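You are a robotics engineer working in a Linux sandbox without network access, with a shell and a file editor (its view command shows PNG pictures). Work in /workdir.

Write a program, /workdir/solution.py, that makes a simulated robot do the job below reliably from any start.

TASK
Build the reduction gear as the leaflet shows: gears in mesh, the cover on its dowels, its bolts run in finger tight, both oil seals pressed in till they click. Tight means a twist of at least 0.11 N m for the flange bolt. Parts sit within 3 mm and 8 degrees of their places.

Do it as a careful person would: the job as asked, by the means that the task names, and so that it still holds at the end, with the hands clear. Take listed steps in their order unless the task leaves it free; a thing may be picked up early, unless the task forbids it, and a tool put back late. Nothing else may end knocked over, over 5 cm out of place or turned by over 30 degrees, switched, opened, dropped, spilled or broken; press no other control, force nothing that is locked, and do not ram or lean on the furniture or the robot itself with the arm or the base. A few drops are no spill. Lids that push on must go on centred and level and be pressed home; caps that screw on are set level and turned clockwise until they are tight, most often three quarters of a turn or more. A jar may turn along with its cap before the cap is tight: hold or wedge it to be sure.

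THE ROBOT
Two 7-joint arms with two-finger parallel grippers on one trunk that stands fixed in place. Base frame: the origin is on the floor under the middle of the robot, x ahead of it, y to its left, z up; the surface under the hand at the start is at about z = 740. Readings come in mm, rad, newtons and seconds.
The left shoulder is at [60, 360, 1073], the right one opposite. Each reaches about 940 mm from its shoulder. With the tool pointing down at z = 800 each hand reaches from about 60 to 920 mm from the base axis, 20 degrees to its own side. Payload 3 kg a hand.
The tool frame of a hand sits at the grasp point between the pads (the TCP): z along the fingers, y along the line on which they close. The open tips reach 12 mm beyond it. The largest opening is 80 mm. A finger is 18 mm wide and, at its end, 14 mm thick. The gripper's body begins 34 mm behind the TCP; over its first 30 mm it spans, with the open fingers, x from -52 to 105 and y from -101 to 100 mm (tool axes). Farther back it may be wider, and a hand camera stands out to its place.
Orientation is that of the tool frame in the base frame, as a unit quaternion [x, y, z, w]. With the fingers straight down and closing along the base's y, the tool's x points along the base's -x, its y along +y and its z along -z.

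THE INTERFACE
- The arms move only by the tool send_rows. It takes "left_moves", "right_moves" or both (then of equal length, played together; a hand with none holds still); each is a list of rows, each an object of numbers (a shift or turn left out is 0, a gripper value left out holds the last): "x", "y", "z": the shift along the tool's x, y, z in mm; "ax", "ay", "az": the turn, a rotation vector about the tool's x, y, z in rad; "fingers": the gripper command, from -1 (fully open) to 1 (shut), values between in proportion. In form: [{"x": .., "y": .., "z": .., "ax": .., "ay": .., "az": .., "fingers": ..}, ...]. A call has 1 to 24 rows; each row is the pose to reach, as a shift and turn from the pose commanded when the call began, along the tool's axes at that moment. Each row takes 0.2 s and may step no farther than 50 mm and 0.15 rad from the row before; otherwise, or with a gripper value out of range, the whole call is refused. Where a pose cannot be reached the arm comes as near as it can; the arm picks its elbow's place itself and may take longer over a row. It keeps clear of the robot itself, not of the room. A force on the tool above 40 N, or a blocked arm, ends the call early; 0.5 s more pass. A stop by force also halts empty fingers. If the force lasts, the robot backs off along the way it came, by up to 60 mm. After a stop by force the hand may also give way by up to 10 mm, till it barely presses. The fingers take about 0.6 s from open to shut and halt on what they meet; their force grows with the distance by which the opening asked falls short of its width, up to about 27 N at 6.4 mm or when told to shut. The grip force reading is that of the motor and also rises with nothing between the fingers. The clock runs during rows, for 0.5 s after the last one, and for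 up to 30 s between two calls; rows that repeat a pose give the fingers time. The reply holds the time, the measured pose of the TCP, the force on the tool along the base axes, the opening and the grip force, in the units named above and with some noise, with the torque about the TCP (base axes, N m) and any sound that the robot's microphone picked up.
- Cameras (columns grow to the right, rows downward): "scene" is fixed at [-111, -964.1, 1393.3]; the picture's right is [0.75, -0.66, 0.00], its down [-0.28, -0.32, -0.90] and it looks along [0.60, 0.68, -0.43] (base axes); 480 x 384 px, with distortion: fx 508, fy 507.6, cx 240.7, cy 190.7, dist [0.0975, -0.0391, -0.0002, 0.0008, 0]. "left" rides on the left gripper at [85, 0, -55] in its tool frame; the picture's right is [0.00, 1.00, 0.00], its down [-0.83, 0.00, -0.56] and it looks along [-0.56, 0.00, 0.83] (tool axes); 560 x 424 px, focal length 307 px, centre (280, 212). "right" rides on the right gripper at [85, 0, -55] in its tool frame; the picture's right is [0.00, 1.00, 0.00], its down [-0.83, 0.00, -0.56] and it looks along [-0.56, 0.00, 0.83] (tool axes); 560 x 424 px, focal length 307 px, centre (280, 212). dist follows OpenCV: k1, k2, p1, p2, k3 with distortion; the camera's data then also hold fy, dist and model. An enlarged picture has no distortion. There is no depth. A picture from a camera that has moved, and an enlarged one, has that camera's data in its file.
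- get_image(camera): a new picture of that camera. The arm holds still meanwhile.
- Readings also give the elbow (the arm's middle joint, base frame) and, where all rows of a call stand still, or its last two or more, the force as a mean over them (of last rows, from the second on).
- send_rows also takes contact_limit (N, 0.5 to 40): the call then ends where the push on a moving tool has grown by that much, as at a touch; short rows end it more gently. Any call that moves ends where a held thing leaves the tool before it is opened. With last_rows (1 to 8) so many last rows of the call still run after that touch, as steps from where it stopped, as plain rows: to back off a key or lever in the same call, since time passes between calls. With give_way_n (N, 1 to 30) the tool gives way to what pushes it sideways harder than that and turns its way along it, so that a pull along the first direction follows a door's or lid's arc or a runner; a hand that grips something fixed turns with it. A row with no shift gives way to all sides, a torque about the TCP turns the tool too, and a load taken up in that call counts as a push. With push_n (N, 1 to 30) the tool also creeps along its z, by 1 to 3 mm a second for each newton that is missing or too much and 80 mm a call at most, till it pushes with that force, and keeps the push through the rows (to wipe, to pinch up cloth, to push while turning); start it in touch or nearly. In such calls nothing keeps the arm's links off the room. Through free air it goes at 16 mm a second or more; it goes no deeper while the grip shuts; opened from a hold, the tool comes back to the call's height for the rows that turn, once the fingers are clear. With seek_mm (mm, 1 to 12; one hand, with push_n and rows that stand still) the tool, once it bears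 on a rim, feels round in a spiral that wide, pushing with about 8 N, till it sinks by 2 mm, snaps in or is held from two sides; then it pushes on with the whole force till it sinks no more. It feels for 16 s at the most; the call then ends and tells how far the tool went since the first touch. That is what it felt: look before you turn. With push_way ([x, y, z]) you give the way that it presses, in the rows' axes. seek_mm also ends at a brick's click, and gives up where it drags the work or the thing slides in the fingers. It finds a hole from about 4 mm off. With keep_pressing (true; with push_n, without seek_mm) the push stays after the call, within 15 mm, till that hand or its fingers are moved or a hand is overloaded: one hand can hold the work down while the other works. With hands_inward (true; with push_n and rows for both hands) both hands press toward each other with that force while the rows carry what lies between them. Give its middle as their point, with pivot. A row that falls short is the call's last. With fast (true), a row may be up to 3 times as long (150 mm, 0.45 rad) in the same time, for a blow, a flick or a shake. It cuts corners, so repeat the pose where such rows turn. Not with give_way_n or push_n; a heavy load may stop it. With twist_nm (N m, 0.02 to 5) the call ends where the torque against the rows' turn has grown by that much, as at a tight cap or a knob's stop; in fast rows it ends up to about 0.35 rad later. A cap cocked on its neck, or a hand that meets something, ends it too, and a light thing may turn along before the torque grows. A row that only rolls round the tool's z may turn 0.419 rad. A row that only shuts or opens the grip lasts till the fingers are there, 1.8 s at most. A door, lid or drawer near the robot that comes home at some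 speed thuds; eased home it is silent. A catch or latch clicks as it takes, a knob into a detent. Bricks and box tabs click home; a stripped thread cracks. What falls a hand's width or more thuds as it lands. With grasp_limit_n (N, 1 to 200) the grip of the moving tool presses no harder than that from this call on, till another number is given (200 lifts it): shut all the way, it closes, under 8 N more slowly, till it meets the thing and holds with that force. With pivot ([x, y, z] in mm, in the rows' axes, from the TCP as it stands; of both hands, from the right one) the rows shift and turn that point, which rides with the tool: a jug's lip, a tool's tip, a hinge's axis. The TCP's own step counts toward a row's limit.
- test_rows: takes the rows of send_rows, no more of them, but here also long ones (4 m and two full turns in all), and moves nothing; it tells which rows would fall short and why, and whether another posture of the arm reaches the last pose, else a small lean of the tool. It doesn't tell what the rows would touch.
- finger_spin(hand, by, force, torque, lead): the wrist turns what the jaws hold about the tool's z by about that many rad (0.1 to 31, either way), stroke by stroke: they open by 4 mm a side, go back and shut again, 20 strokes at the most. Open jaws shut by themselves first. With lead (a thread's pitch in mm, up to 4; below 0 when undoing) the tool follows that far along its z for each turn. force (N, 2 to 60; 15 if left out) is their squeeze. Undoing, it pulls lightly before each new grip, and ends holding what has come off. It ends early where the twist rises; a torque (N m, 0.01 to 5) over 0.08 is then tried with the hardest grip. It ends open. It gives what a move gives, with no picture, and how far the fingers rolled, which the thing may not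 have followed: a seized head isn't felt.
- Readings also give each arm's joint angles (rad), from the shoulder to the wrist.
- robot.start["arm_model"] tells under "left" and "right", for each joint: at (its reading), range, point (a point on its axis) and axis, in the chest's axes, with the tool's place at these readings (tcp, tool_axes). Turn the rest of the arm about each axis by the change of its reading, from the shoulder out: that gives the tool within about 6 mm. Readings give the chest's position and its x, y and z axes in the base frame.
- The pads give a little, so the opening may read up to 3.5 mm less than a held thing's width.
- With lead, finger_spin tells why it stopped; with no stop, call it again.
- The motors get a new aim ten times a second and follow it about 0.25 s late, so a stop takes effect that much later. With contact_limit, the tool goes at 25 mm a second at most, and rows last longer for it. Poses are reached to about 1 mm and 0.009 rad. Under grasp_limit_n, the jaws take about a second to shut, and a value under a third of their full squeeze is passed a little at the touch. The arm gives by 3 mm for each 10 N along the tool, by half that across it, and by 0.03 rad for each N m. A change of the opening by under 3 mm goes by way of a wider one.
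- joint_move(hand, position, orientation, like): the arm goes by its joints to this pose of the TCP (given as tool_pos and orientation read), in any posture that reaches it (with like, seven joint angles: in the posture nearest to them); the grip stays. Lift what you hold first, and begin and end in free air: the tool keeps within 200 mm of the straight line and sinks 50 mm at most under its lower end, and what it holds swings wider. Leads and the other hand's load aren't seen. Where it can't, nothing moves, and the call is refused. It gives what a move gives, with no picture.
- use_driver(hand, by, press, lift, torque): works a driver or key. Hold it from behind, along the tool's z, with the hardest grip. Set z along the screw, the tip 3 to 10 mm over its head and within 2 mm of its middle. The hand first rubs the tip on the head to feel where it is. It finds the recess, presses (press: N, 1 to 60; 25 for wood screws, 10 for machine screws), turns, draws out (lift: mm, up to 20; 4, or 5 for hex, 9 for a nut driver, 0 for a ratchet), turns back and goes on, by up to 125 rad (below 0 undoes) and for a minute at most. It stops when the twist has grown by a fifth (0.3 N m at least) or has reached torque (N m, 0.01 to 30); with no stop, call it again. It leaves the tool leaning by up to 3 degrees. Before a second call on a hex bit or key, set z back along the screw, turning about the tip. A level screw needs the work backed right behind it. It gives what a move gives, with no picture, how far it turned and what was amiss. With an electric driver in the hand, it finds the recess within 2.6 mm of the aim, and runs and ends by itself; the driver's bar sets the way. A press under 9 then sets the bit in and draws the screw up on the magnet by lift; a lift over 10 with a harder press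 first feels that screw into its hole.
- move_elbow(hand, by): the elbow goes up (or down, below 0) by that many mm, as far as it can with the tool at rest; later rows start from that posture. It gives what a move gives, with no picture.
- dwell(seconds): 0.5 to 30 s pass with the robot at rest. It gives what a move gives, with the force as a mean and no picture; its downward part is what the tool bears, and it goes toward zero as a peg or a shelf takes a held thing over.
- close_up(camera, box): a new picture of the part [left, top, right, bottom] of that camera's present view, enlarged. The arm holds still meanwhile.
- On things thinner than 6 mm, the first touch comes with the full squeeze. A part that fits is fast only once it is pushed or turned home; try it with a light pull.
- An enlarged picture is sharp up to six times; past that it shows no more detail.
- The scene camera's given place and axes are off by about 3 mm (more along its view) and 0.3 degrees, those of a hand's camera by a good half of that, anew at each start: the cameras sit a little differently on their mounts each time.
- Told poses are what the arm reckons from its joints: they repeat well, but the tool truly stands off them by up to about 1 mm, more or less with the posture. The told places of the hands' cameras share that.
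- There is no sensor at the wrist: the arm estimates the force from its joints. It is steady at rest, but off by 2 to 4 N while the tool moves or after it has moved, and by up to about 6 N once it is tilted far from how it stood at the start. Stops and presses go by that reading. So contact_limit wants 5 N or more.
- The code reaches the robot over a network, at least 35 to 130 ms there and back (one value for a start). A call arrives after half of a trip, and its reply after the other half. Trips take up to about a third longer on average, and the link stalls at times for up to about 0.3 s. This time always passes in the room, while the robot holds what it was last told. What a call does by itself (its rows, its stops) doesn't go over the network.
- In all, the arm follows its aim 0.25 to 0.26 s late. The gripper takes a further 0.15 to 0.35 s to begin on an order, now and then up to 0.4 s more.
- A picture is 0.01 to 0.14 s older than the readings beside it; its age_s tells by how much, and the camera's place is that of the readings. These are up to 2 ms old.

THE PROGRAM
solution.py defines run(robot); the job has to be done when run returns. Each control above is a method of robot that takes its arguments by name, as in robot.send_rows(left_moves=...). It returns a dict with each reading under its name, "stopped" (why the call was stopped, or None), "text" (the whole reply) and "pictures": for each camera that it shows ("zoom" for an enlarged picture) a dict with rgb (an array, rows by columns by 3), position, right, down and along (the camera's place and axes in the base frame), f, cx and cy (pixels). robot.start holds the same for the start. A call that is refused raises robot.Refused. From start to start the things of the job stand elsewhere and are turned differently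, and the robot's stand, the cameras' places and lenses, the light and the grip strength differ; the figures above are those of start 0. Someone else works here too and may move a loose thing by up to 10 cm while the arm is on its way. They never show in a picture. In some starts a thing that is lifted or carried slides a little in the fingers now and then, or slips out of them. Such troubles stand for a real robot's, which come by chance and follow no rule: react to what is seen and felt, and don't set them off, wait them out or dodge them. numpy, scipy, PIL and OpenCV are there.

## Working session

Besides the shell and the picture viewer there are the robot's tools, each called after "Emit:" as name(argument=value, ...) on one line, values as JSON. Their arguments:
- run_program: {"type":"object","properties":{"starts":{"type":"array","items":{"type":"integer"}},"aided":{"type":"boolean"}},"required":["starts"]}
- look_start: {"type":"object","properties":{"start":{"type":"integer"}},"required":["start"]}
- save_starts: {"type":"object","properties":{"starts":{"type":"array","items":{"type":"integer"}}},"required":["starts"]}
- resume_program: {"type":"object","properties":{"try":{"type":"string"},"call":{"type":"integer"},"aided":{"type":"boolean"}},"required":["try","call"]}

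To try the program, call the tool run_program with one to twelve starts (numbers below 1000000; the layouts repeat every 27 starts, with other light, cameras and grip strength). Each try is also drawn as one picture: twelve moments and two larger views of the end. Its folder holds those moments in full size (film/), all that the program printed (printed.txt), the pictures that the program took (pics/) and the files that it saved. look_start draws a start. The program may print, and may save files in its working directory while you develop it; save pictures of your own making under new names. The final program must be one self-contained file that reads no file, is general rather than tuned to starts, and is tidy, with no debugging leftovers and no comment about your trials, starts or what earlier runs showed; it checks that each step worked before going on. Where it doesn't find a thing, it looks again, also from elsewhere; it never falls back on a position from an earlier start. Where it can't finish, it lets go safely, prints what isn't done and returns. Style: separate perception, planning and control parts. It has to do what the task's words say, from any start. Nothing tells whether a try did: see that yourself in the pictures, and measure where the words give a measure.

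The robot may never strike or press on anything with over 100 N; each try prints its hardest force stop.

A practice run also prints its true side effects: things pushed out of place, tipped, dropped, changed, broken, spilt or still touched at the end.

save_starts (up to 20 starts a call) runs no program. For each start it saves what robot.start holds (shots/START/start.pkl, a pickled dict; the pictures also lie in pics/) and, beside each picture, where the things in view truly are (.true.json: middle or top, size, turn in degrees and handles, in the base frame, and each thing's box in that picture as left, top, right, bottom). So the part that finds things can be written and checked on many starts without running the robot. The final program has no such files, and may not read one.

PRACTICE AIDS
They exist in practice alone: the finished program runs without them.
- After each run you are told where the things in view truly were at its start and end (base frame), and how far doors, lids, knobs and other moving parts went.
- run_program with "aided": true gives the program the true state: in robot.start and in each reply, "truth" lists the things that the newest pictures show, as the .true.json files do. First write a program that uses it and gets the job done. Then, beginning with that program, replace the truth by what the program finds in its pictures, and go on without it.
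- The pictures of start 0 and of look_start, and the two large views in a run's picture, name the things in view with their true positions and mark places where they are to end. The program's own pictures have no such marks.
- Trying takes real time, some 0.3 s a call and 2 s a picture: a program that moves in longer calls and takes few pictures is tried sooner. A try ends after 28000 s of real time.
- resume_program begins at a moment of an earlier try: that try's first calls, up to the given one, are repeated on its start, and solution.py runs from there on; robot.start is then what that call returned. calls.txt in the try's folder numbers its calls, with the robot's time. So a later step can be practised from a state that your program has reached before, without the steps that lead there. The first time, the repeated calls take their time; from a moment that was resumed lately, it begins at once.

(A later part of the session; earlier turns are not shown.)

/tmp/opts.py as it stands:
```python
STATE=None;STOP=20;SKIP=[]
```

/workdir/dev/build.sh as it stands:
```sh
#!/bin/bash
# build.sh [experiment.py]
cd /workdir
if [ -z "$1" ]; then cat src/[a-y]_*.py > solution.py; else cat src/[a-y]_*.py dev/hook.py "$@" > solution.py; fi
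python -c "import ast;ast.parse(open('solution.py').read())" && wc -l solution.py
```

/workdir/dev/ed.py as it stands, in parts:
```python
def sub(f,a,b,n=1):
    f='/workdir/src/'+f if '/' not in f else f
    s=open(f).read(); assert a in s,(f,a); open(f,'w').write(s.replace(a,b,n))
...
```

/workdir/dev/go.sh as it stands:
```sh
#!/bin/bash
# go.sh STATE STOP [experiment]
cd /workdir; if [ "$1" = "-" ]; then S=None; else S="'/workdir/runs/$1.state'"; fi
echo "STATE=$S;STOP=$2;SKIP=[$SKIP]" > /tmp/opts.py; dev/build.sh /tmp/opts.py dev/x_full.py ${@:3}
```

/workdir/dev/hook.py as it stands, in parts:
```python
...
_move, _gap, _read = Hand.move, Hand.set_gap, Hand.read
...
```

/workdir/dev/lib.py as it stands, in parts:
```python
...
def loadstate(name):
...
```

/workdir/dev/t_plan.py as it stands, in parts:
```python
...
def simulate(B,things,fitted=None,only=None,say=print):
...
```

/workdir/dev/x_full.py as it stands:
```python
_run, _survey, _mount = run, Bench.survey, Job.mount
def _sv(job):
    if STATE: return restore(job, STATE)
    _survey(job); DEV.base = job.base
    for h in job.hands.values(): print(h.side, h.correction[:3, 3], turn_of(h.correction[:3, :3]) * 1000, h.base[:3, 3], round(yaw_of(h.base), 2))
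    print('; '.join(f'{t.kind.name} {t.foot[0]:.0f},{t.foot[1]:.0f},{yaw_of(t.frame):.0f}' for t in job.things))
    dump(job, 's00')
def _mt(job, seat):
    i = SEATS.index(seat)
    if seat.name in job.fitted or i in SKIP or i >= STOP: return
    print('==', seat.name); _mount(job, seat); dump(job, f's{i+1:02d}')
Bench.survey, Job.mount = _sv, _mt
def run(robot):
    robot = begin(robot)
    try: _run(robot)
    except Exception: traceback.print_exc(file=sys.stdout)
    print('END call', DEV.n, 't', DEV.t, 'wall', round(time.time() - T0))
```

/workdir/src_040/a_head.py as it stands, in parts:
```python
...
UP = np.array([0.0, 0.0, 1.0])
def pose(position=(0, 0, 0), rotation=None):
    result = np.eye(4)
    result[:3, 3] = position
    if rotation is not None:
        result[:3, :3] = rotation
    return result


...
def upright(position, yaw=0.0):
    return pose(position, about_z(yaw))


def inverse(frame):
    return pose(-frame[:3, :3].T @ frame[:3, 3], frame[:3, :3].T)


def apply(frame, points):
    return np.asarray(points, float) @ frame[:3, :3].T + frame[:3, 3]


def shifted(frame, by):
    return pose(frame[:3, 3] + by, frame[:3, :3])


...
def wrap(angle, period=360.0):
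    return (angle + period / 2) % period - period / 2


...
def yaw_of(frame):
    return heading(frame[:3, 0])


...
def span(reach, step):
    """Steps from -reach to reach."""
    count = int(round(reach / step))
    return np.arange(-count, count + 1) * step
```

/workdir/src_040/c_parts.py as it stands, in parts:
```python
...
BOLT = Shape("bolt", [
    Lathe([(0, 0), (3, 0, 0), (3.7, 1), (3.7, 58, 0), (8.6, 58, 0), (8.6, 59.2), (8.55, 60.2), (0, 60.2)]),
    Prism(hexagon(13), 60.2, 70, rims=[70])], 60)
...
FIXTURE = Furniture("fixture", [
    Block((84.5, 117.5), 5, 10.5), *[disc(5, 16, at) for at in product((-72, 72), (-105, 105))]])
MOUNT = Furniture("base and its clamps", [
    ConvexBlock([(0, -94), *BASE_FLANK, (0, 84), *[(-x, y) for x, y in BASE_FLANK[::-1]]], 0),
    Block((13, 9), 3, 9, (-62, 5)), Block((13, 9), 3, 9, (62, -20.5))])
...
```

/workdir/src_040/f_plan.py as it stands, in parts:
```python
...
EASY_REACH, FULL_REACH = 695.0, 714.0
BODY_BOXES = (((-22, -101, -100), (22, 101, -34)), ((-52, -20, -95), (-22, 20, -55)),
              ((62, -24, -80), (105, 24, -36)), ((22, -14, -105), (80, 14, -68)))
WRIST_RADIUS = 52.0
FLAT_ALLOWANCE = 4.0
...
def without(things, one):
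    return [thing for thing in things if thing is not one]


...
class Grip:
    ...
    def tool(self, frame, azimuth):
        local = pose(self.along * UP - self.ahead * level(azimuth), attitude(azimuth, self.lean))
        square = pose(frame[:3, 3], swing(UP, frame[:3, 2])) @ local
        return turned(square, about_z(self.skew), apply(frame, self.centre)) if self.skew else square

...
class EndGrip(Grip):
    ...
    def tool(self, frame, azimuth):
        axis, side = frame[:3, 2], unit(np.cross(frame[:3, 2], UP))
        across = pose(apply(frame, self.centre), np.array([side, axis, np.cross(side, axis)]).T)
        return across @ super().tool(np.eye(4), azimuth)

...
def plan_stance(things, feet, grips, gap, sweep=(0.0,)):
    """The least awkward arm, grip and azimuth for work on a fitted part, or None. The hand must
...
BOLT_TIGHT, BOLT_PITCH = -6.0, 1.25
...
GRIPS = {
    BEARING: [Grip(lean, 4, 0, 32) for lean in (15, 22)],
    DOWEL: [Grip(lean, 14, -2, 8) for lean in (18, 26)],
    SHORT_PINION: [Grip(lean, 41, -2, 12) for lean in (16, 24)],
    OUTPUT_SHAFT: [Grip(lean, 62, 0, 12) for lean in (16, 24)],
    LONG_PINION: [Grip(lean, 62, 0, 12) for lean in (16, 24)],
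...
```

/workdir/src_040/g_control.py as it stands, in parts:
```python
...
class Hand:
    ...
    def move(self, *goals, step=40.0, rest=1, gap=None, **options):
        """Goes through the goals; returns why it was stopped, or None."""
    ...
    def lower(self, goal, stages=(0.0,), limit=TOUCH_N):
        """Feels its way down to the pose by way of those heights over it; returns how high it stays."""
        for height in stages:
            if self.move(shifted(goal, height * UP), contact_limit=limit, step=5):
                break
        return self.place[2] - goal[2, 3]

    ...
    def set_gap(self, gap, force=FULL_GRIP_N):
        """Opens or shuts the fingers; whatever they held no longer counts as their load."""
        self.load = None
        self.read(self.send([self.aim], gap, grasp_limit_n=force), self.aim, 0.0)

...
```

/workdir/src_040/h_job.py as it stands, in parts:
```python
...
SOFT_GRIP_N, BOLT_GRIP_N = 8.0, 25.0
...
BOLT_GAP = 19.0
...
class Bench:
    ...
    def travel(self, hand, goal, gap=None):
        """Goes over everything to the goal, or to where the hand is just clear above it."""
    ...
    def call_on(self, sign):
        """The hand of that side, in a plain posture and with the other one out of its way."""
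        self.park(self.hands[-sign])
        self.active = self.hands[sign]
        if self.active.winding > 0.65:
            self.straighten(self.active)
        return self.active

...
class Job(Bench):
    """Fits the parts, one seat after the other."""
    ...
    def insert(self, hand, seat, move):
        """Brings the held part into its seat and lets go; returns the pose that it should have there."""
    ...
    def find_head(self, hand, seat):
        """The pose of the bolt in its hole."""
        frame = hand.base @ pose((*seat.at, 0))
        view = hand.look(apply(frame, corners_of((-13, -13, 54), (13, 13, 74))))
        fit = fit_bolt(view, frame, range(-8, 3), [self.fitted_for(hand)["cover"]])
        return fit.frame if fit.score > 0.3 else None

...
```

```bash
cd /workdir; python - <<'E'
import sys; sys.path.insert(0,'dev')
from ed import *
sub('f_plan.py','((-52, -20, -95), (-22, 20, -55))','((-52, -20, -95), (-22, 20, -51))')
sub('f_plan.py','WRIST_RADIUS = 52.0','WRIST_RADIUS = 56.0')
E
cd dev; cat > t_g.py <<'E'
from t_plan import *
import glob
for f in sorted(glob.glob('/workdir/runs/0[34]*_start*/s00.state'))[::-1]:
    run=f.split('/')[3]
    if run[:3] not in ('040','037','035','036'): continue
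    if hash_(run) if False else int(run.split('start')[1])%2!=int(sys.argv[1]): continue
    st=loadstate(run+'/s00'); print(run,end=' '); r=simulate(st['base'],st['things']); print(r if r is not None else '',flush=True)
E
sed -n 30,60p t_plan.py; (python t_g.py 0 > /tmp/g0 2>&1 & python t_g.py 1 > /tmp/g1 2>&1; wait); cat /tmp/g0 /tmp/g1 | cut -c1-260; python t_b.py
```

```text
        if seat.name in job.fitted: continue
        if only is not None and i>only: break
        if not job.loose(seat.shape): out.append(f'{i}:none');job.note_fitted(seat,0);continue
        for k in range(5):
            t=time.time();m=job.plan(seat,job.loose(seat.shape));t=time.time()-t
            if m is None: out.append(f'{i}:FAIL({t:.0f}s)');job.things.remove(job.loose(seat.shape)[0]);job.note_fitted(seat,0);break
            out.append(f"{i}:{'L' if m.sign>0 else 'R'}{m.strain:.0f}"+(f'[detour {m.part.kind.name} {m.part.foot[:2].round()}->{m.target[:2,3].round()} lean {m.grip.lean}]' if m.detour else '')+(f'({t:.0f}s)' if t>2 else ''))
            job.things.remove(m.part)
            if m.detour: job.things.append(Thing(m.part.kind,m.target))
            else: job.note_fitted(seat,yaw_of(m.target));break
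    return ' '.join(out)
if __name__=='__main__':
    for st in map(int,sys.argv[1:]):
        t=time.time();print(st,simulate(*layout(st)),round(time.time()-t),flush=True)
040_start88 0:L22 1:L26 2:L25 3:R27 4:R22 5:L24 6:L23 7:L35 8:L25 9:R22 10:L22 11:L23 12:L23 13:L22 14:R33 15:R38 16:R38 17:R51 18:R23 19:R23
040_start86 0:L22 1:L26 2:L24 3:R27 4:R22 5:L24 6:L23 7:L44 8:L28 9:R22 10:L22 11:L23 12:L23 13:L22 14:R33 15:R38 16:R38 17:R50 18:R23 19:R23
040_start84 0:L22 1:L26 2:L25 3:R28 4:R22 5:L24 6:L23 7:L37 8:L25 9:R23 10:L22 11:L23 12:L23 13:L22 14:R35 15:R38 16:R38 17:R50 18:R23 19:R23
040_start82 0:L22 1:L26 2:L24 3:L25 4:R22 5:L24 6:L23 7:L40 8:L25 9:R22 10:L22 11:L23 12:L23 13:L22 14:R33 15:R38 16:R38 17:R50 18:R23 19:R23
040_start72 0:L22 1:L26 2:L24 3:R28 4:R22 5:L24 6:L23 7:L47 8:L27 9:R25 10:L22 11:L23 12:L23 13:L22 14:R33 15:R38 16:R38 17:R50 18:R23 19:R23
037_start70 0:L22 1:L26 2:L24 3:L24 4:R22 5:L24 6:L23 7:L45 8:L25 9:R33 10:L22 11:L23 12:L23 13:L22 14:R35 15:R38 16:R38 17:R50 18:R23 19:R23
037_start68 0:L22 1:L26 2:L24 3:R28 4:R22 5:L24 6:L23 7:L44 8:L28 9:R22 10:L22 11:L23 12:L23 13:L22 14:R33 15:R38 16:R38 17:R51 18:R23 19:R23
037_start66 0:L22 1:L26 2:L24 3:L25 4:R22 5:L24 6:L23 7:L40 8:L25 9:R23 10:L22 11:L23 12:L23 13:L22 14:R41 15:R38 16:R39 17:R51 18:R23 19:R23
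037_start64 0:L22 1:R25 2:L25 3:R28 4:R22 5:L24 6:L23 7:L44 8:L27 9:R80[detour sleeve [ 766. -319.]->[ 745. -225.] lean -15](6s) 9:R22 10:L22 11:L23 12:L23 13:L22 14:R35 15:R38 16:R38 17:R51 18:R23 19:R23
035_start62 0:L22 1:L26 2:L25 3:L27 4:R22 5:L24 6:L23 7:L39 8:L25 9:R22 10:L22 11:L23 12:L23 13:L22 14:R35 15:R38 16:R38 17:R51 18:R23 19:R23
035_start60 0:L22 1:L26 2:L24 3:R27 4:R22 5:L24 6:L23 7:L50 8:L25 9:R22 10:L22 11:L23 12:L23 13:L23 14:R34 15:R38 16:R38 17:R51 18:R23 19:R23
035_start58 0:L22 1:L26 2:L24 3:R28 4:R22 5:L24 6:L23 7:L48 8:L25 9:R54[detour sleeve [ 872. -370.]->[ 835. -405.] lean -15](4s) 9:R22 10:L22 11:L23 12:L23 13:L22 14:R28 15:R38 16:R38 17:R51 18:R23 19:R23
040_start89 0:L22 1:L26 2:L24 3:L27 4:R22 5:L24 6:L23 7:L38 8:L25 9:R22 10:L22 11:L23 12:L23 13:L22 14:R35 15:R38 16:R38 17:R51 18:R23 19:R23
040_start87 0:L22 1:L26 2:L24 3:R27 4:R22 5:L24 6:L23 7:L51 8:L25 9:R22 10:L22 11:L23 12:L23 13:L23 14:R35 15:R38 16:R38 17:R51 18:R23 19:R23
040_start85 0:L22 1:L26 2:L25 3:R28 4:R22 5:L24 6:L23 7:L44 8:L25 9:R54[detour sleeve [ 874. -371.]->[ 835. -405.] lean -15](3s) 9:R22 10:L22 11:L23 12:L23 13:L22 14:R28 15:R38 16:R38 17:R51 18:R23 19:R23
040_start83 0:L22 1:L26 2:L25 3:R27 4:R22 5:L24 6:L23 7:L43 8:L26 9:R22 10:L22 11:L23 12:L23 13:L22 14:R35 15:R38 16:R38 17:R51 18:R23 19:R23
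040_start81 0:L22 1:R26 2:L24 3:R27 4:R22 5:L24 6:L23 7:L45 8:L25 9:R44[detour sleeve [ 867. -374.]->[ 835. -405.] lean -15](3s) 9:R22 10:L22 11:L23 12:L23 13:L22 14:R35 15:R38 16:R38 17:R51 18:R23 19:R23
040_start73 0:L22 1:L26 2:L25 3:R28 4:R22 5:L24 6:L23 7:L46 8:L25 9:R22 10:L22 11:L23 12:L23 13:L22 14:R33 15:R38 16:R38 17:R50 18:R23 19:R23
040_start71 0:L22 1:L26 2:L25 3:L25 4:R22 5:L24 6:L23 7:L38 8:L25 9:R33 10:L22 11:L23 12:L23 13:L22 14:R35 15:R38 16:R38 17:R51 18:R23 19:R23
037_start69 0:L22 1:L26 2:L24 3:R28 4:R22 5:L24 6:L23 7:L51 8:L28 9:R22 10:L22 11:L23 12:L23 13:L22 14:R35 15:R38 16:R38 17:R51 18:R23 19:R23
037_start67 0:L22 1:L26 2:L25 3:R28 4:R22 5:L24 6:L23 7:L36 8:L25 9:R23 10:L22 11:L23 12:L23 13:L22 14:R28 15:R38 16:R38 17:R51 18:R23 19:R23
037_start65 0:L22 1:R25 2:L24 3:L26 4:R22 5:L24 6:L23 7:L37 8:L27 9:R22 10:L22 11:L23 12:L23 13:L22 14:R35 15:R38 16:R38 17:R50 18:R23 19:R23
037_start63 0:L22 1:L26 2:L24 3:L26 4:R22 5:L24 6:L23 7:L46 8:L47 9:R22 10:L22 11:L23 12:L23 13:L22 14:R35 15:R38 16:R38 17:R50 18:R23 19:R23
035_start61 0:L22 1:R25 2:L24 3:R27 4:R22 5:L24 6:L23 7:L44 8:L25 9:R22 10:L22 11:L23 12:L23 13:L22 14:R33 15:R38 16:R38 17:R51 18:R23 19:R23
035_start59 0:L22 1:L26 2:L25 3:R28 4:R22 5:L24 6:L23 7:L39 8:L28 9:R22 10:L22 11:L23 12:L23 13:L22 14:R33 15:R38 16:R38 17:R50 18:R23 19:R23
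035_start57 0:L22 1:L26 2:L25 3:R28 4:R22 5:L24 6:L23 7:L37 8:L25 9:R23 10:L22 11:L23 12:L23 13:L22 14:R35 15:R38 16:R38 17:R50 18:R23 19:R23
(0, 0, 0) 0
   right bolt 0:-1/-70 5:-1/-65 10:-1/-65 15:- 20:- 28:-
   near bolt 0:1/10 5:1/10 10:1/10 15:1/10 20:1/10 28:1/10
   far bolt 0:- 5:- 10:- 15:1/-20 20:1/-20 28:1/-20
   output seal [(-1.0, 8, -30), (-1.0, 8, -70), (-1.0, 8, -10), (-1.0, 32, -35)]
   input seal [(1.0, 8, 30), (1.0, 8, 10), (1.0, 8, 70), (1.0, 32, -55)]
(3, 0, 0) 0
   right bolt 0:-1/-70 5:-1/-65 10:- 15:- 20:- 28:-
   near bolt 0:1/10 5:1/10 10:1/10 15:1/10 20:1/10 28:1/10
   far bolt 0:- 5:- 10:- 15:1/-20 20:1/-20 28:1/-20
   output seal [(-1.0, 8, -25), (-1.0, 8, -65), (-1.0, 8, -5), (-1.0, 32, -35)]
   input seal [(1.0, 8, 25), (1.0, 8, 5), (1.0, 8, 65), (1.0, 32, -55)]
(6, 0, -1) 1
   right bolt 0:-1/-70 5:-1/-60 10:- 15:- 20:- 28:-
   near bolt 0:1/10 5:-1/15 10:-1/15 15:-1/15 20:-1/15 28:-1/15
   far bolt 0:- 5:- 10:- 15:- 20:1/-20 28:1/-20
   output seal [(-1.0, 16, -30), (-1.0, 8, -55), (-1.0, 8, 5), (-1.0, 32, -35)]
   input seal [(1.0, 16, 30), (1.0, 8, 0), (1.0, 8, 60), (1.0, 32, -55)]
(6, 4, -1) -1
   right bolt 0:-1/-75 5:-1/-65 10:- 15:- 20:- 28:-
   near bolt 0:1/10 5:1/10 10:1/10 15:1/10 20:1/10 28:1/10
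   far bolt 0:- 5:- 10:- 15:- 20:1/-15 28:1/-15
   output seal [(-1.0, 16, -30), (-1.0, 8, -55), (-1.0, 8, 5), (-1.0, 32, -35)]
   input seal [(1.0, 8, 25), (1.0, 8, 0), (1.0, 8, 60), (1.0, 32, -55)]
(-5, -4, 0) 0
   right bolt 0:-1/-70 5:-1/-70 10:-1/-65 15:- 20:- 28:-
   near bolt 0:1/10 5:1/10 10:1/10 15:1/10 20:1/10 28:1/10
   far bolt 0:- 5:- 10:- 15:1/-20 20:1/-20 28:1/-20
   output seal [(-1.0, 8, -30), (-1.0, 8, -75), (-1.0, 8, -15), (-1.0, 32, -35)]
   input seal [(1.0, 8, 30), (1.0, 8, 15), (1.0, 8, 75), (1.0, 32, -55)]
(12, 0, 0) 0
   right bolt 0:-1/-70 5:-1/-60 10:- 15:- 20:- 28:-
   near bolt 0:1/10 5:1/10 10:1/10 15:1/10 20:1/10 28:1/10
   far bolt 0:- 5:- 10:- 15:- 20:1/-15 28:1/-15
   output seal [(-1.0, 16, -30), (-1.0, 16, -55), (-1.0, 16, 5), (-1.0, 32, -35)]
   input seal [(1.0, 16, 30), (1.0, 16, -5), (1.0, 16, 55), (1.0, 32, -55)]
```

```bash
cd /workdir/dev; cat > t_h.py <<'E'
from t_plan import *
for d in eval(sys.argv[1]):
    st=loadstate('040_start88/s00'); base=st['base']; ch=upright(base[:3,3]+d[:3],d[3])@inverse(base)
    for t in st['things']:
        if t.kind in (MOUNT,FIXTURE): t.frame=ch@t.frame
    print(d,(ch@base)[:3,3],simulate(ch@base,st['things']),flush=True)
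E
(python t_h.py "[(3,1,-1,0.3),(6,2,-1,-0.5),(12,0,0,0)]" > /tmp/g0 2>&1 & python t_h.py "[(-3,-2,1,-0.3),(3,-3,0,1),(-8,4,0,0)]" > /tmp/g1 2>&1; wait); cat /tmp/g0 /tmp/g1 | cut -c1-300
```

```text
(3, 1, -1, 0.3) [793.18   0.05 762.87] 0:L22 1:L26 2:L26 3:R28 4:R22 5:L24 6:L23 7:L39 8:L25 9:R22 10:L22 11:L23 12:L24 13:L22 14:R33 15:R38 16:R38 17:R51 18:R23 19:R24
(6, 2, -1, -0.5) [796.18   1.05 762.87] 0:L22 1:L26 2:L26 3:R31 4:R22 5:L24 6:L23 7:L41 8:L25 9:R22 10:L22 11:L23 12:L25 13:L22 14:R33 15:R38 16:R39 17:R52 18:R23 19:R26
(12, 0, 0, 0) [802.18  -0.95 763.87] 0:L22 1:L27 2:L26 3:L33 4:R22 5:L24 6:L26 7:L40 8:L25 9:R22 10:L22 11:L23 12:L26 13:L22 14:R33 15:R38 16:R38 17:R54 18:R23 19:R26
(-3, -2, 1, -0.3) [787.18  -2.95 764.87] 0:L22 1:L26 2:L23 3:R27 4:R22 5:L24 6:L23 7:L39 8:L25 9:R22 10:L22 11:L23 12:L23 13:L22 14:R33 15:R38 16:R38 17:R50 18:R23 19:R23
(3, -3, 0, 1) [793.18  -3.95 763.87] 0:L22 1:L26 2:L24 3:R27 4:R22 5:L24 6:L24 7:L35 8:L25 9:R22 10:L22 11:L23 12:L26 13:L22 14:R33 15:R38 16:R38 17:R51 18:R23 19:R23
(-8, 4, 0, 0) [782.18   3.05 763.87] 0:L22 1:L23 2:L24 3:R28 4:R22 5:L24 6:L23 7:L40 8:L25 9:R22 10:L22 11:L23 12:L23 13:L22 14:R33 15:R38 16:R39 17:R48 18:R23 19:R23
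```

```bash
cd /workdir; python dev/b2.py 040_start72 24 "far bolt" | cut -c1-170; python dev/b2.py 040_start81 22 "output shaft" "upper gear" | cut -c1-170;  python dev/b2.py 040_start83 22 "lower gear" | cut -c1-170; grep -h "STATE s20" runs/040_start*/log.txt | wc -l; grep -h "seated dowel 0.4[0-9]" runs/040_start*/log.txt
```

```text
== far bolt 9
 plan right bolt strain 52.3 lean 28 pick -71 place 12
far bolt: the bolt slipped out of the fingers
 search0769 right guesses 0 2 s
 v0773_84 stray bolt 0.48 [-108 -274 -20] yaw 3 tilt [ 0 -0]
 v0777_85 stray bolt 0.48 [-108 -274 -19] yaw 3 tilt [ 0 -0]
 plan right bolt strain 51.2 lean 28 pick 34 place 12
 v0792_88 seated bolt 0.63 [37 30 0] yaw -17 tilt [0. 0.]
 v0795_89 bolt bolt 0.60 [37 29 1] yaw -17 tilt [0. 0.]
 v0919_90 bolt bolt 0.60 [38 30 -4] yaw -17 tilt [0. 0.]
== output shaft 6
 plan left OS strain 22.9 lean 16 pick 6 place -12
OS: the OS slipped out of the fingers
 search0198 left guesses 0 7 s
 v0202_26 stray OS 0.60 [ 39 235 -20] yaw 23 tilt [ 0 -0]
 v0206_27 stray OS 0.60 [ 39 234 -19] yaw 24 tilt [0 0]
 plan left OS strain 24.5 lean 16 pick 60 place -12
== upper gear 8
 plan left gear strain 24.6 lean 22 pick 26 place -38
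 [253 send_rows t=455.4] stopped in row 7 (left hand): the held thing left the tool; the commanded pose is now the measured one
upper gear: the gear slipped out of the fingers
 search0265 left guesses 1 2 s [859. 432. 748.]
 v0269_36 stray gear 0.65 [ 70 431 -23] yaw 67 tilt [0 0]
 v0273_38 stray gear 0.64 [ 70 431 -23] yaw -112 tilt [0 0]
 plan left gear strain 28.5 lean 22 pick 68 place -56
 v0280_40 held gear 0.7 moved [-0.1 -0.1 -1.9] turned [-0.0 -0.7 0.0] gap 54.7
== lower gear 7
 plan left gear strain 35.2 lean 38 pick 59 place -50
lower gear: the gear slipped out of the fingers
 search0216 left guesses 2 3 s [685. 398. 748.] | [681. 396. 748.]
 v0220_30 stray gear 0.76 [-106 398 -23] yaw -107 tilt [0 0]
 v0224_32 stray gear 0.75 [-106 398 -23 ] yaw -107 tilt [0 0]
 plan left gear strain 48.4 lean 38 pick 142 place 33
 v0239_36 seated gear 0.79 [ -0 -38 8] yaw -35 tilt [-0 -0]
12
  v0129_16 seated dowel 0.44 [  0.41  71.15 -13.56] yaw 10.4 tilt [-0.25  0.98]
```

```bash
cd /workdir; for s in 72 84 86; do awk '/^== right bolt/,/^== output seal/' runs/040_start$s/log.txt | grep "==\|stroke\| bolt bolt" | cut -c1-120 | tail -30; done | head -70
```

```text
== right bolt
  v0461_75 bolt bolt 0.68 [  0.33 -82.81   0.18] yaw 33.9 tilt [0. 0.]
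  583 stroke gap 13.8 T [-0.2, 0.1, 0.04]
  v0586_76 bolt bolt 0.74 [  0.37 -82.63  -5.76] yaw -28.6 tilt [0. 0.]
  591 stroke gap 13.8 T [0.12, 0.02, 0.2]
== near bolt
  v0615_81 bolt bolt 0.70 [-37.55  30.35   0.86] yaw -13.8 tilt [0. 0.]
  736 stroke gap 12.7 T [0.07, -0.3, 0.29]
  737 stroke gap 13.6 T [-0.1, -0.29, 0.23]
  v0740_82 bolt bolt 0.68 [-36.81  30.46  -4.58] yaw -12.1 tilt [0. 0.]
  745 stroke gap 13.6 T [0.29, -0.02, 0.29]
== far bolt
  v0795_89 bolt bolt 0.60 [37.84 29.95  1.36] yaw -17.2 tilt [0. 0.]
  916 stroke gap 13.6 T [0.11, -0.03, 0.34]
  v0919_90 bolt bolt 0.60 [38.04 30.12 -4.96] yaw -17.1 tilt [0. 0.]
  924 stroke gap 13.6 T [0.04, 0.0, 0.16]
== output seal
== right bolt
  v0382_65 bolt bolt 0.70 [ -0.01 -83.09   0.12] yaw 34.4 tilt [0. 0.]
  455 stroke gap 15.8 T [0.21, -0.07, 0.08]
  v0458_66 bolt bolt 0.69 [  0.14 -82.97  -3.71] yaw 24.0 tilt [0. 0.]
  511 stroke gap 12.6 T [0.18, -0.22, 0.21]
  512 stroke gap 13.8 T [0.11, 0.01, 0.11]
  v0515_67 bolt bolt 0.76 [ -0.17 -82.9   -6.16] yaw -27.4 tilt [0. 0.]
  520 stroke gap 13.7 T [0.12, 0.03, 0.13]
== near bolt
  v0544_72 bolt bolt 0.73 [-37.75  30.24   0.97] yaw -13.6 tilt [0. 0.]
  666 stroke gap 13.4 T [-0.17, -0.23, -0.05]
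  v0669_73 bolt bolt 0.65 [-37.9   30.4   -4.88] yaw -12.2 tilt [0. 0.]
  674 stroke gap 13.4 T [-0.17, -0.16, 0.13]
== far bolt
  v0699_78 bolt bolt 0.61 [37.74 29.99  1.56] yaw -17.5 tilt [0. 0.]
  820 stroke gap 13.6 T [-0.09, -0.21, 0.05]
  v0823_79 bolt bolt 0.59 [37.47 30.09 -4.74] yaw -17.7 tilt [0. 0.]
  828 stroke gap 13.4 T [-0.27, -0.14, 0.08]
== output seal
== right bolt
  v0380_65 bolt bolt 0.68 [  0.16 -82.87  -0.05] yaw -26.1 tilt [0. 0.]
  502 stroke gap 13.9 T [0.02, -0.09, 0.02]
  v0505_66 bolt bolt 0.74 [  0.14 -82.79  -6.06] yaw 31.2 tilt [0. 0.]
  510 stroke gap 13.9 T [-0.12, -0.16, 0.08]
== near bolt
  v0534_71 bolt bolt 0.69 [-38.12  30.3    0.72] yaw -13.9 tilt [0. 0.]
  656 stroke gap 13.6 T [-0.15, -0.16, -0.09]
  v0659_72 bolt bolt 0.67 [-38.21  30.22  -5.04] yaw -14.0 tilt [0. 0.]
  664 stroke gap 13.4 T [-0.12, -0.05, -0.08]
== far bolt
  v0689_77 bolt bolt 0.58 [37.19 29.74  0.89] yaw -18.0 tilt [0. 0.]
  810 stroke gap 13.6 T [-0.29, 0.02, -0.09]
  v0813_78 bolt bolt 0.63 [37.25 29.82 -5.15] yaw -18.9 tilt [0. 0.]
  818 stroke gap 13.4 T [0.02, 0.0, 0.07]
== output seal
```

```bash
cd /workdir; cat > dev/x_torque.py <<'E'

_ri = Job.run_in
def _measure(job, seat):
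    _ri(job, seat)
    bolt = job.fitted[seat.name]
    feet = [apply(job.base, (*seat.at, h)) for h in (seat.home, BOLT_TIGHT)]
    sign, grip, middle = plan_stance(without(job.things, bolt), feet, GRIPS[BOLT], BOLT_GAP, span(35, 5))
    hand = job.call_on(sign); hover = grip.tool(hand.base @ pose((*seat.at, 22)), middle)
    job.travel(hand, hover, BOLT_GAP); frame = job.find_head(hand, seat); foot = frame[:3, 3].copy()
    start = middle + 10 + wrap(yaw_of(frame) + grip.phase - middle - 10, 60)
    print('MEASURE', seat.name, 'lean', grip.lean, 'middle', middle, 'start', start, 'yaw', yaw_of(frame))
    hand.lower(grip.tool(pose(foot), start), (12, 4, 0))
    res = {}
    for shut in (False, True):
        hand.move(grip.tool(pose(foot), start + 3)); hand.move(grip.tool(pose(foot), start))
        if shut: hand.set_gap(0, BOLT_GRIP_N)
        for a in (0, 2, 4, 6, 8, 10, 13, 16, 20, 24):
            _move(hand, grip.tool(pose(foot), start - a), rest=3)
            res[shut, a] = (hand.reply[hand.side + '_torque'][2], hand.gap)
        hand.move(hand.aim, gap=BOLT_GAP, rest=4)
        if shut: print('  after opening Tz', hand.reply[hand.side + '_torque'][2])
    for a in (0, 2, 4, 6, 8, 10, 13, 16, 20, 24): print('  turn', a, 'open', res[False, a], 'shut', res[True, a], 'diff', round(res[True, a][0] - res[False, a][0], 2))
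    hand.move(hand.aim, shifted(hand.aim, 22 * UP), gap=BOLT_GAP, step=10)
    job.travel(hand, hover, BOLT_GAP); print('  yaw after', yaw_of(job.find_head(hand, seat)))
Job.run_in = _measure
E
SKIP=0,1,2,5,6,7,8,9,10,11,12,13 dev/go.sh - 18 dev/x_torque.py
```

```text
2596 solution.py
```

Emit:
run_program(starts=[90,91])

```text
start 90: the program ran to its end; ended at 1194 s after 679 calls; force stops 0; side effects: none; picture: runs/041_start90/film.png
truly, at the start (base frame, mm): shaft bearing middle [645.0, 170.0, 745.0], turned -102.0 degrees; shaft bearing middle [743.0, 175.0, 745.0], turned -99.0 degrees; shaft bearing middle [573.0, 114.0, 745.0], turned -59.0 degrees; shaft bearing middle [718.0, 236.0, 745.0], turned -96.0 degrees; shaft bearing middle [614.0, 249.0, 745.0], turned -83.0 degrees; shaft bearing middle [685.0, 293.0, 745.0], turned -76.0 degrees; long pinion shaft middle [843.0, 315.0, 788.0], turned -95.0 degrees; short pinion shaft middle [832.0, 192.0, 771.0], turned -95.0 degrees; output shaft middle [838.0, 253.0, 788.0], turned -95.0 degrees; large gear middle [705.0, 438.0, 747.0], turned -108.0 degrees; large gear middle [921.0, 385.0, 747.0], turned -95.0 degrees; spacer sleeve middle [735.0, -378.0, 747.0], turned -112.0 degrees; gear cover middle [876.0, -256.0, 776.0], turned -88.0 degrees; dowel pin middle [654.0, -89.0, 758.0], turned -68.0 degrees; dowel pin middle [670.0, -130.0, 758.0], turned -68.0 degrees; flange bolt middle [742.0, -190.0, 779.0], turned -69.0 degrees
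truly, at the end (base frame, mm): shaft bearing middle [743.0, 175.0, 745.0], turned -99.0 degrees; shaft bearing middle [573.0, 114.0, 745.0], turned -59.0 degrees; shaft bearing middle [614.0, 249.0, 745.0], turned -83.0 degrees; long pinion shaft middle [843.0, 315.0, 788.0], turned -95.0 degrees; short pinion shaft middle [832.0, 192.0, 771.0], turned -95.0 degrees; output shaft middle [838.0, 253.0, 788.0], turned -95.0 degrees; large gear middle [705.0, 438.0, 747.0], turned -108.0 degrees; large gear middle [921.0, 385.0, 747.0], turned -95.0 degrees; spacer sleeve middle [735.0, -378.0, 747.0], turned -112.0 degrees; gear cover middle [786.0, -5.0, 800.0], turned -90.0 degrees; dowel pin middle [746.0, -20.0, 764.0], turned -78.0 degrees; flange bolt middle [828.0, 30.0, 792.0], turned 7.0 degrees; flange bolt middle [753.0, 30.0, 792.0], turned 13.0 degrees; flange bolt middle [790.0, -82.0, 792.0], turned -2.0 degrees; oil seal middle [604.0, -317.0, 745.0], turned -85.0 degrees; oil seal middle [662.0, -410.0, 745.0], turned -60.0 degrees

start 91: the program ran to its end; ended at 1308 s after 703 calls; force stops 0; side effects: none; picture: runs/041_start91/film.png
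truly, at the start (base frame, mm): shaft bearing middle [600.0, 128.0, 745.0], turned -61.0 degrees; shaft bearing middle [597.0, 41.0, 745.0], turned -117.0 degrees; shaft bearing middle [622.0, 212.0, 745.0], turned -85.0 degrees; shaft bearing middle [760.0, 157.0, 745.0], turned -117.0 degrees; shaft bearing middle [683.0, 177.0, 745.0], turned -71.0 degrees; shaft bearing middle [751.0, 246.0, 745.0], turned -103.0 degrees; long pinion shaft middle [839.0, 312.0, 788.0], turned -87.0 degrees; short pinion shaft middle [845.0, 188.0, 771.0], turned -87.0 degrees; output shaft middle [842.0, 250.0, 788.0], turned -87.0 degrees; large gear middle [605.0, 382.0, 747.0], turned -104.0 degrees; large gear middle [688.0, 412.0, 747.0], turned -79.0 degrees; spacer sleeve middle [766.0, -319.0, 747.0], turned -79.0 degrees; gear cover middle [846.0, -269.0, 776.0], turned -92.0 degrees; dowel pin middle [632.0, -179.0, 758.0], turned -122.0 degrees; dowel pin middle [609.0, -217.0, 758.0], turned -122.0 degrees; flange bolt middle [713.0, -308.0, 779.0], turned -91.0 degrees
truly, at the end (base frame, mm): shaft bearing middle [600.0, 128.0, 745.0], turned -61.0 degrees; shaft bearing middle [597.0, 41.0, 745.0], turned -117.0 degrees; shaft bearing middle [622.0, 212.0, 745.0], turned -85.0 degrees; shaft bearing middle [760.0, 157.0, 745.0], turned -117.0 degrees; shaft bearing middle [683.0, 177.0, 745.0], turned -71.0 degrees; shaft bearing middle [751.0, 246.0, 745.0], turned -103.0 degrees; long pinion shaft middle [839.0, 312.0, 788.0], turned -87.0 degrees; short pinion shaft middle [845.0, 188.0, 771.0], turned -87.0 degrees; output shaft middle [842.0, 250.0, 788.0], turned -87.0 degrees; large gear middle [605.0, 382.0, 747.0], turned -104.0 degrees; large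 gear middle [688.0, 412.0, 747.0], turned -79.0 degrees; spacer sleeve middle [766.0, -319.0, 747.0], turned -79.0 degrees; gear cover middle [787.0, -5.0, 800.0], turned -90.0 degrees; dowel pin middle [746.0, -20.0, 764.0], turned -125.0 degrees; flange bolt middle [828.0, 30.0, 792.0], turned 10.0 degrees; flange bolt middle [753.0, 30.0, 792.0], turned 14.0 degrees
```

```bash
cd /workdir; for s in 90 91; do grep "MEASURE\|  turn \|yaw after\|after opening\|^[a-zA-Z].*:" runs/041_start$s/log.txt | cut -c1-130; done
```

```text
MEASURE right bolt lean 10 middle -60 start -60.48594900770328 yaw -30.48594900770329
  after opening Tz -0.06
  turn 0 open (-0.09, 18.8) shut (-0.08, 12.3) diff 0.01
  turn 2 open (-0.1, 18.8) shut (-0.11, 12.3) diff -0.01
  turn 4 open (-0.07, 18.8) shut (0.03, 12.4) diff 0.1
  turn 6 open (-0.04, 18.8) shut (0.18, 12.4) diff 0.22
  turn 8 open (-0.07, 18.8) shut (0.07, 12.7) diff 0.14
  turn 10 open (-0.14, 18.8) shut (0.1, 12.9) diff 0.24
  turn 13 open (-0.09, 18.8) shut (-0.02, 13.2) diff 0.07
  turn 16 open (-0.2, 18.8) shut (-0.02, 13.3) diff 0.18
  turn 20 open (-0.21, 18.8) shut (0.0, 13.5) diff 0.21
  turn 24 open (-0.09, 18.8) shut (0.06, 13.6) diff 0.15
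  yaw after 27.627654427161605
MEASURE near bolt lean 28 middle 10 start 15.045209008479247 yaw -14.954790991520749
  after opening Tz 0.04
  turn 0 open (0.2, 18.6) shut (0.33, 12.2) diff 0.13
  turn 2 open (0.03, 18.6) shut (0.45, 12.2) diff 0.42
  turn 4 open (0.17, 18.6) shut (0.32, 12.3) diff 0.15
  turn 6 open (0.15, 18.6) shut (0.39, 12.4) diff 0.24
  turn 8 open (0.28, 18.6) shut (0.23, 12.5) diff -0.05
  turn 10 open (0.19, 18.6) shut (0.13, 12.7) diff -0.06
  turn 13 open (0.05, 18.6) shut (0.06, 13.0) diff 0.01
  turn 16 open (0.16, 18.6) shut (-0.04, 13.2) diff -0.2
  turn 20 open (0.13, 18.6) shut (0.17, 13.4) diff 0.04
  turn 24 open (0.27, 18.6) shut (0.24, 13.6) diff -0.03
  yaw after -16.722251391695448
MEASURE far bolt lean 20 middle -20 start 8.720959973172342 yaw -21.27904002682765
  after opening Tz -0.13
  turn 0 open (0.11, 18.7) shut (0.09, 12.2) diff -0.02
  turn 2 open (0.05, 18.7) shut (0.21, 12.2) diff 0.16
  turn 4 open (0.03, 18.7) shut (0.26, 12.3) diff 0.23
  turn 6 open (0.02, 18.7) shut (0.16, 12.5) diff 0.14
  turn 8 open (0.04, 18.7) shut (0.16, 12.5) diff 0.12
  turn 10 open (-0.02, 18.7) shut (0.08, 12.8) diff 0.1
  turn 13 open (-0.07, 18.7) shut (0.12, 13.0) diff 0.19
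  turn 16 open (0.05, 18.7) shut (0.09, 13.2) diff 0.04
  turn 20 open (0.14, 18.7) shut (0.03, 13.5) diff -0.11
  turn 24 open (0.02, 18.7) shut (0.07, 13.6) diff 0.05
  yaw after -22.805689631042167
Not done: lower middle bearing, lower output bearing, lower input bearing, middle shaft, output shaft, lower gear, upper gear, sle
cover: the fingers did not close on the cover
MEASURE right bolt lean 10 middle -60 start -58.89462607399528 yaw -28.894626073995287
  after opening Tz 0.12
  turn 0 open (-0.16, 18.7) shut (-0.05, 12.5) diff 0.11
  turn 2 open (0.2, 18.7) shut (0.07, 12.5) diff -0.13
  turn 4 open (0.08, 18.7) shut (0.2, 12.5) diff 0.12
  turn 6 open (0.24, 18.7) shut (0.14, 12.5) diff -0.1
  turn 8 open (0.11, 18.7) shut (0.14, 12.5) diff 0.03
  turn 10 open (0.26, 18.7) shut (0.21, 12.9) diff -0.05
  turn 13 open (-0.02, 18.7) shut (0.08, 13.3) diff 0.1
  turn 16 open (0.04, 18.7) shut (0.07, 13.3) diff 0.03
  turn 20 open (0.0, 18.7) shut (0.1, 13.7) diff 0.1
  turn 24 open (0.07, 18.7) shut (0.04, 13.7) diff -0.03
  yaw after -30.73680512712433
MEASURE near bolt lean 28 middle 10 start 16.097096315922784 yaw -13.902903684077215
  after opening Tz -0.25
  turn 0 open (-0.2, 19.5) shut (-0.09, 12.5) diff 0.11
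  turn 2 open (-0.14, 19.5) shut (-0.01, 12.5) diff 0.13
  turn 4 open (-0.16, 19.5) shut (-0.03, 12.5) diff 0.13
  turn 6 open (-0.16, 19.5) shut (-0.1, 12.5) diff 0.06
  turn 8 open (-0.17, 19.5) shut (-0.1, 12.5) diff 0.07
  turn 10 open (-0.11, 19.5) shut (-0.02, 12.9) diff 0.09
  turn 13 open (-0.16, 19.5) shut (0.06, 13.3) diff 0.22
  turn 16 open (-0.12, 19.5) shut (-0.08, 13.3) diff 0.04
  turn 20 open (-0.15, 19.5) shut (-0.16, 13.7) diff -0.01
  turn 24 open (-0.18, 19.5) shut (-0.15, 13.7) diff 0.03
  yaw after -15.565824829257323
MEASURE far bolt lean 20 middle -20 start 11.67871254927681 yaw -18.32128745072319
  after opening Tz -0.11
  turn 0 open (-0.16, 18.7) shut (-0.18, 12.5) diff -0.02
  turn 2 open (-0.11, 18.7) shut (0.0, 12.5) diff 0.11
  turn 4 open (-0.07, 18.7) shut (-0.08, 12.5) diff -0.01
  turn 6 open (-0.03, 18.7) shut (-0.03, 12.5) diff 0.0
  turn 8 open (-0.05, 18.7) shut (-0.06, 12.9) diff -0.01
  turn 10 open (-0.03, 18.7) shut (-0.08, 12.9) diff -0.05
  turn 13 open (-0.02, 18.7) shut (-0.14, 13.3) diff -0.12
  turn 16 open (-0.1, 18.7) shut (-0.07, 13.3) diff 0.03
  turn 20 open (-0.11, 18.7) shut (-0.08, 13.3) diff 0.03
  turn 24 open (-0.1, 18.7) shut (-0.09, 13.7) diff 0.01
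  yaw after -20.497890299411463
Not done: lower middle bearing, lower output bearing, lower input bearing, middle shaft, output shaft, lower gear, upper gear, sle
```

```bash
cd /workdir; ls dev | tr '\n' ' '; echo; grep -l "finger_spin\|twist_nm" dev/*.py runs/0[0-2]*/solution.py 2>/dev/null | head -20; ls *.md *.txt 2>/dev/null; grep -h "finger_spin" runs/0[0-2]*/log.txt runs/0[0-2]*/printed.txt 2>/dev/null | cut -c1-330 | head -30
```

```text
a.png b.png b2.py base.py base2.py brief.sh build.sh cal.pkl ed.py geo.py go.sh hook.py last.sh lib.py m0.png m1.png m2.png m_base.py m_cal.py m_leaf.py m_mount.py m_rack.py m_side.py m_side2.py m_side3.py m_starts.py mk.py mont.py montage.py strays.pkl t_b.py t_c.py t_cal.py t_close.py t_cover.py t_d.py t_dims.py t_e.py t_f.py t_fit.py t_g.py t_guess.py t_h.py t_knob.py t_lying.py t_names.py t_plan.py t_raise.py t_search.py t_set.py t_stance.py t_stray.py t_stray2.py t_survey.py t_tone.py t_tone2.py t_tone3.py t_true.py t_true2.py t_true3.py t_w.py x_close.py x_drop.py x_full.py x_inject.py x_lag.py x_post.py x_run.py x_stat.py x_survey.py x_torque.py 
runs/022_start0/solution.py
runs/023_start0/solution.py
runs/024_start0/solution.py
runs/025_start0/solution.py
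runs/026_start0/solution.py
runs/027_start27/solution.py
runs/027_start28/solution.py
runs/027_start29/solution.py
runs/027_start30/solution.py
runs/027_start31/solution.py
runs/027_start32/solution.py
runs/027_start33/solution.py
runs/027_start34/solution.py
```

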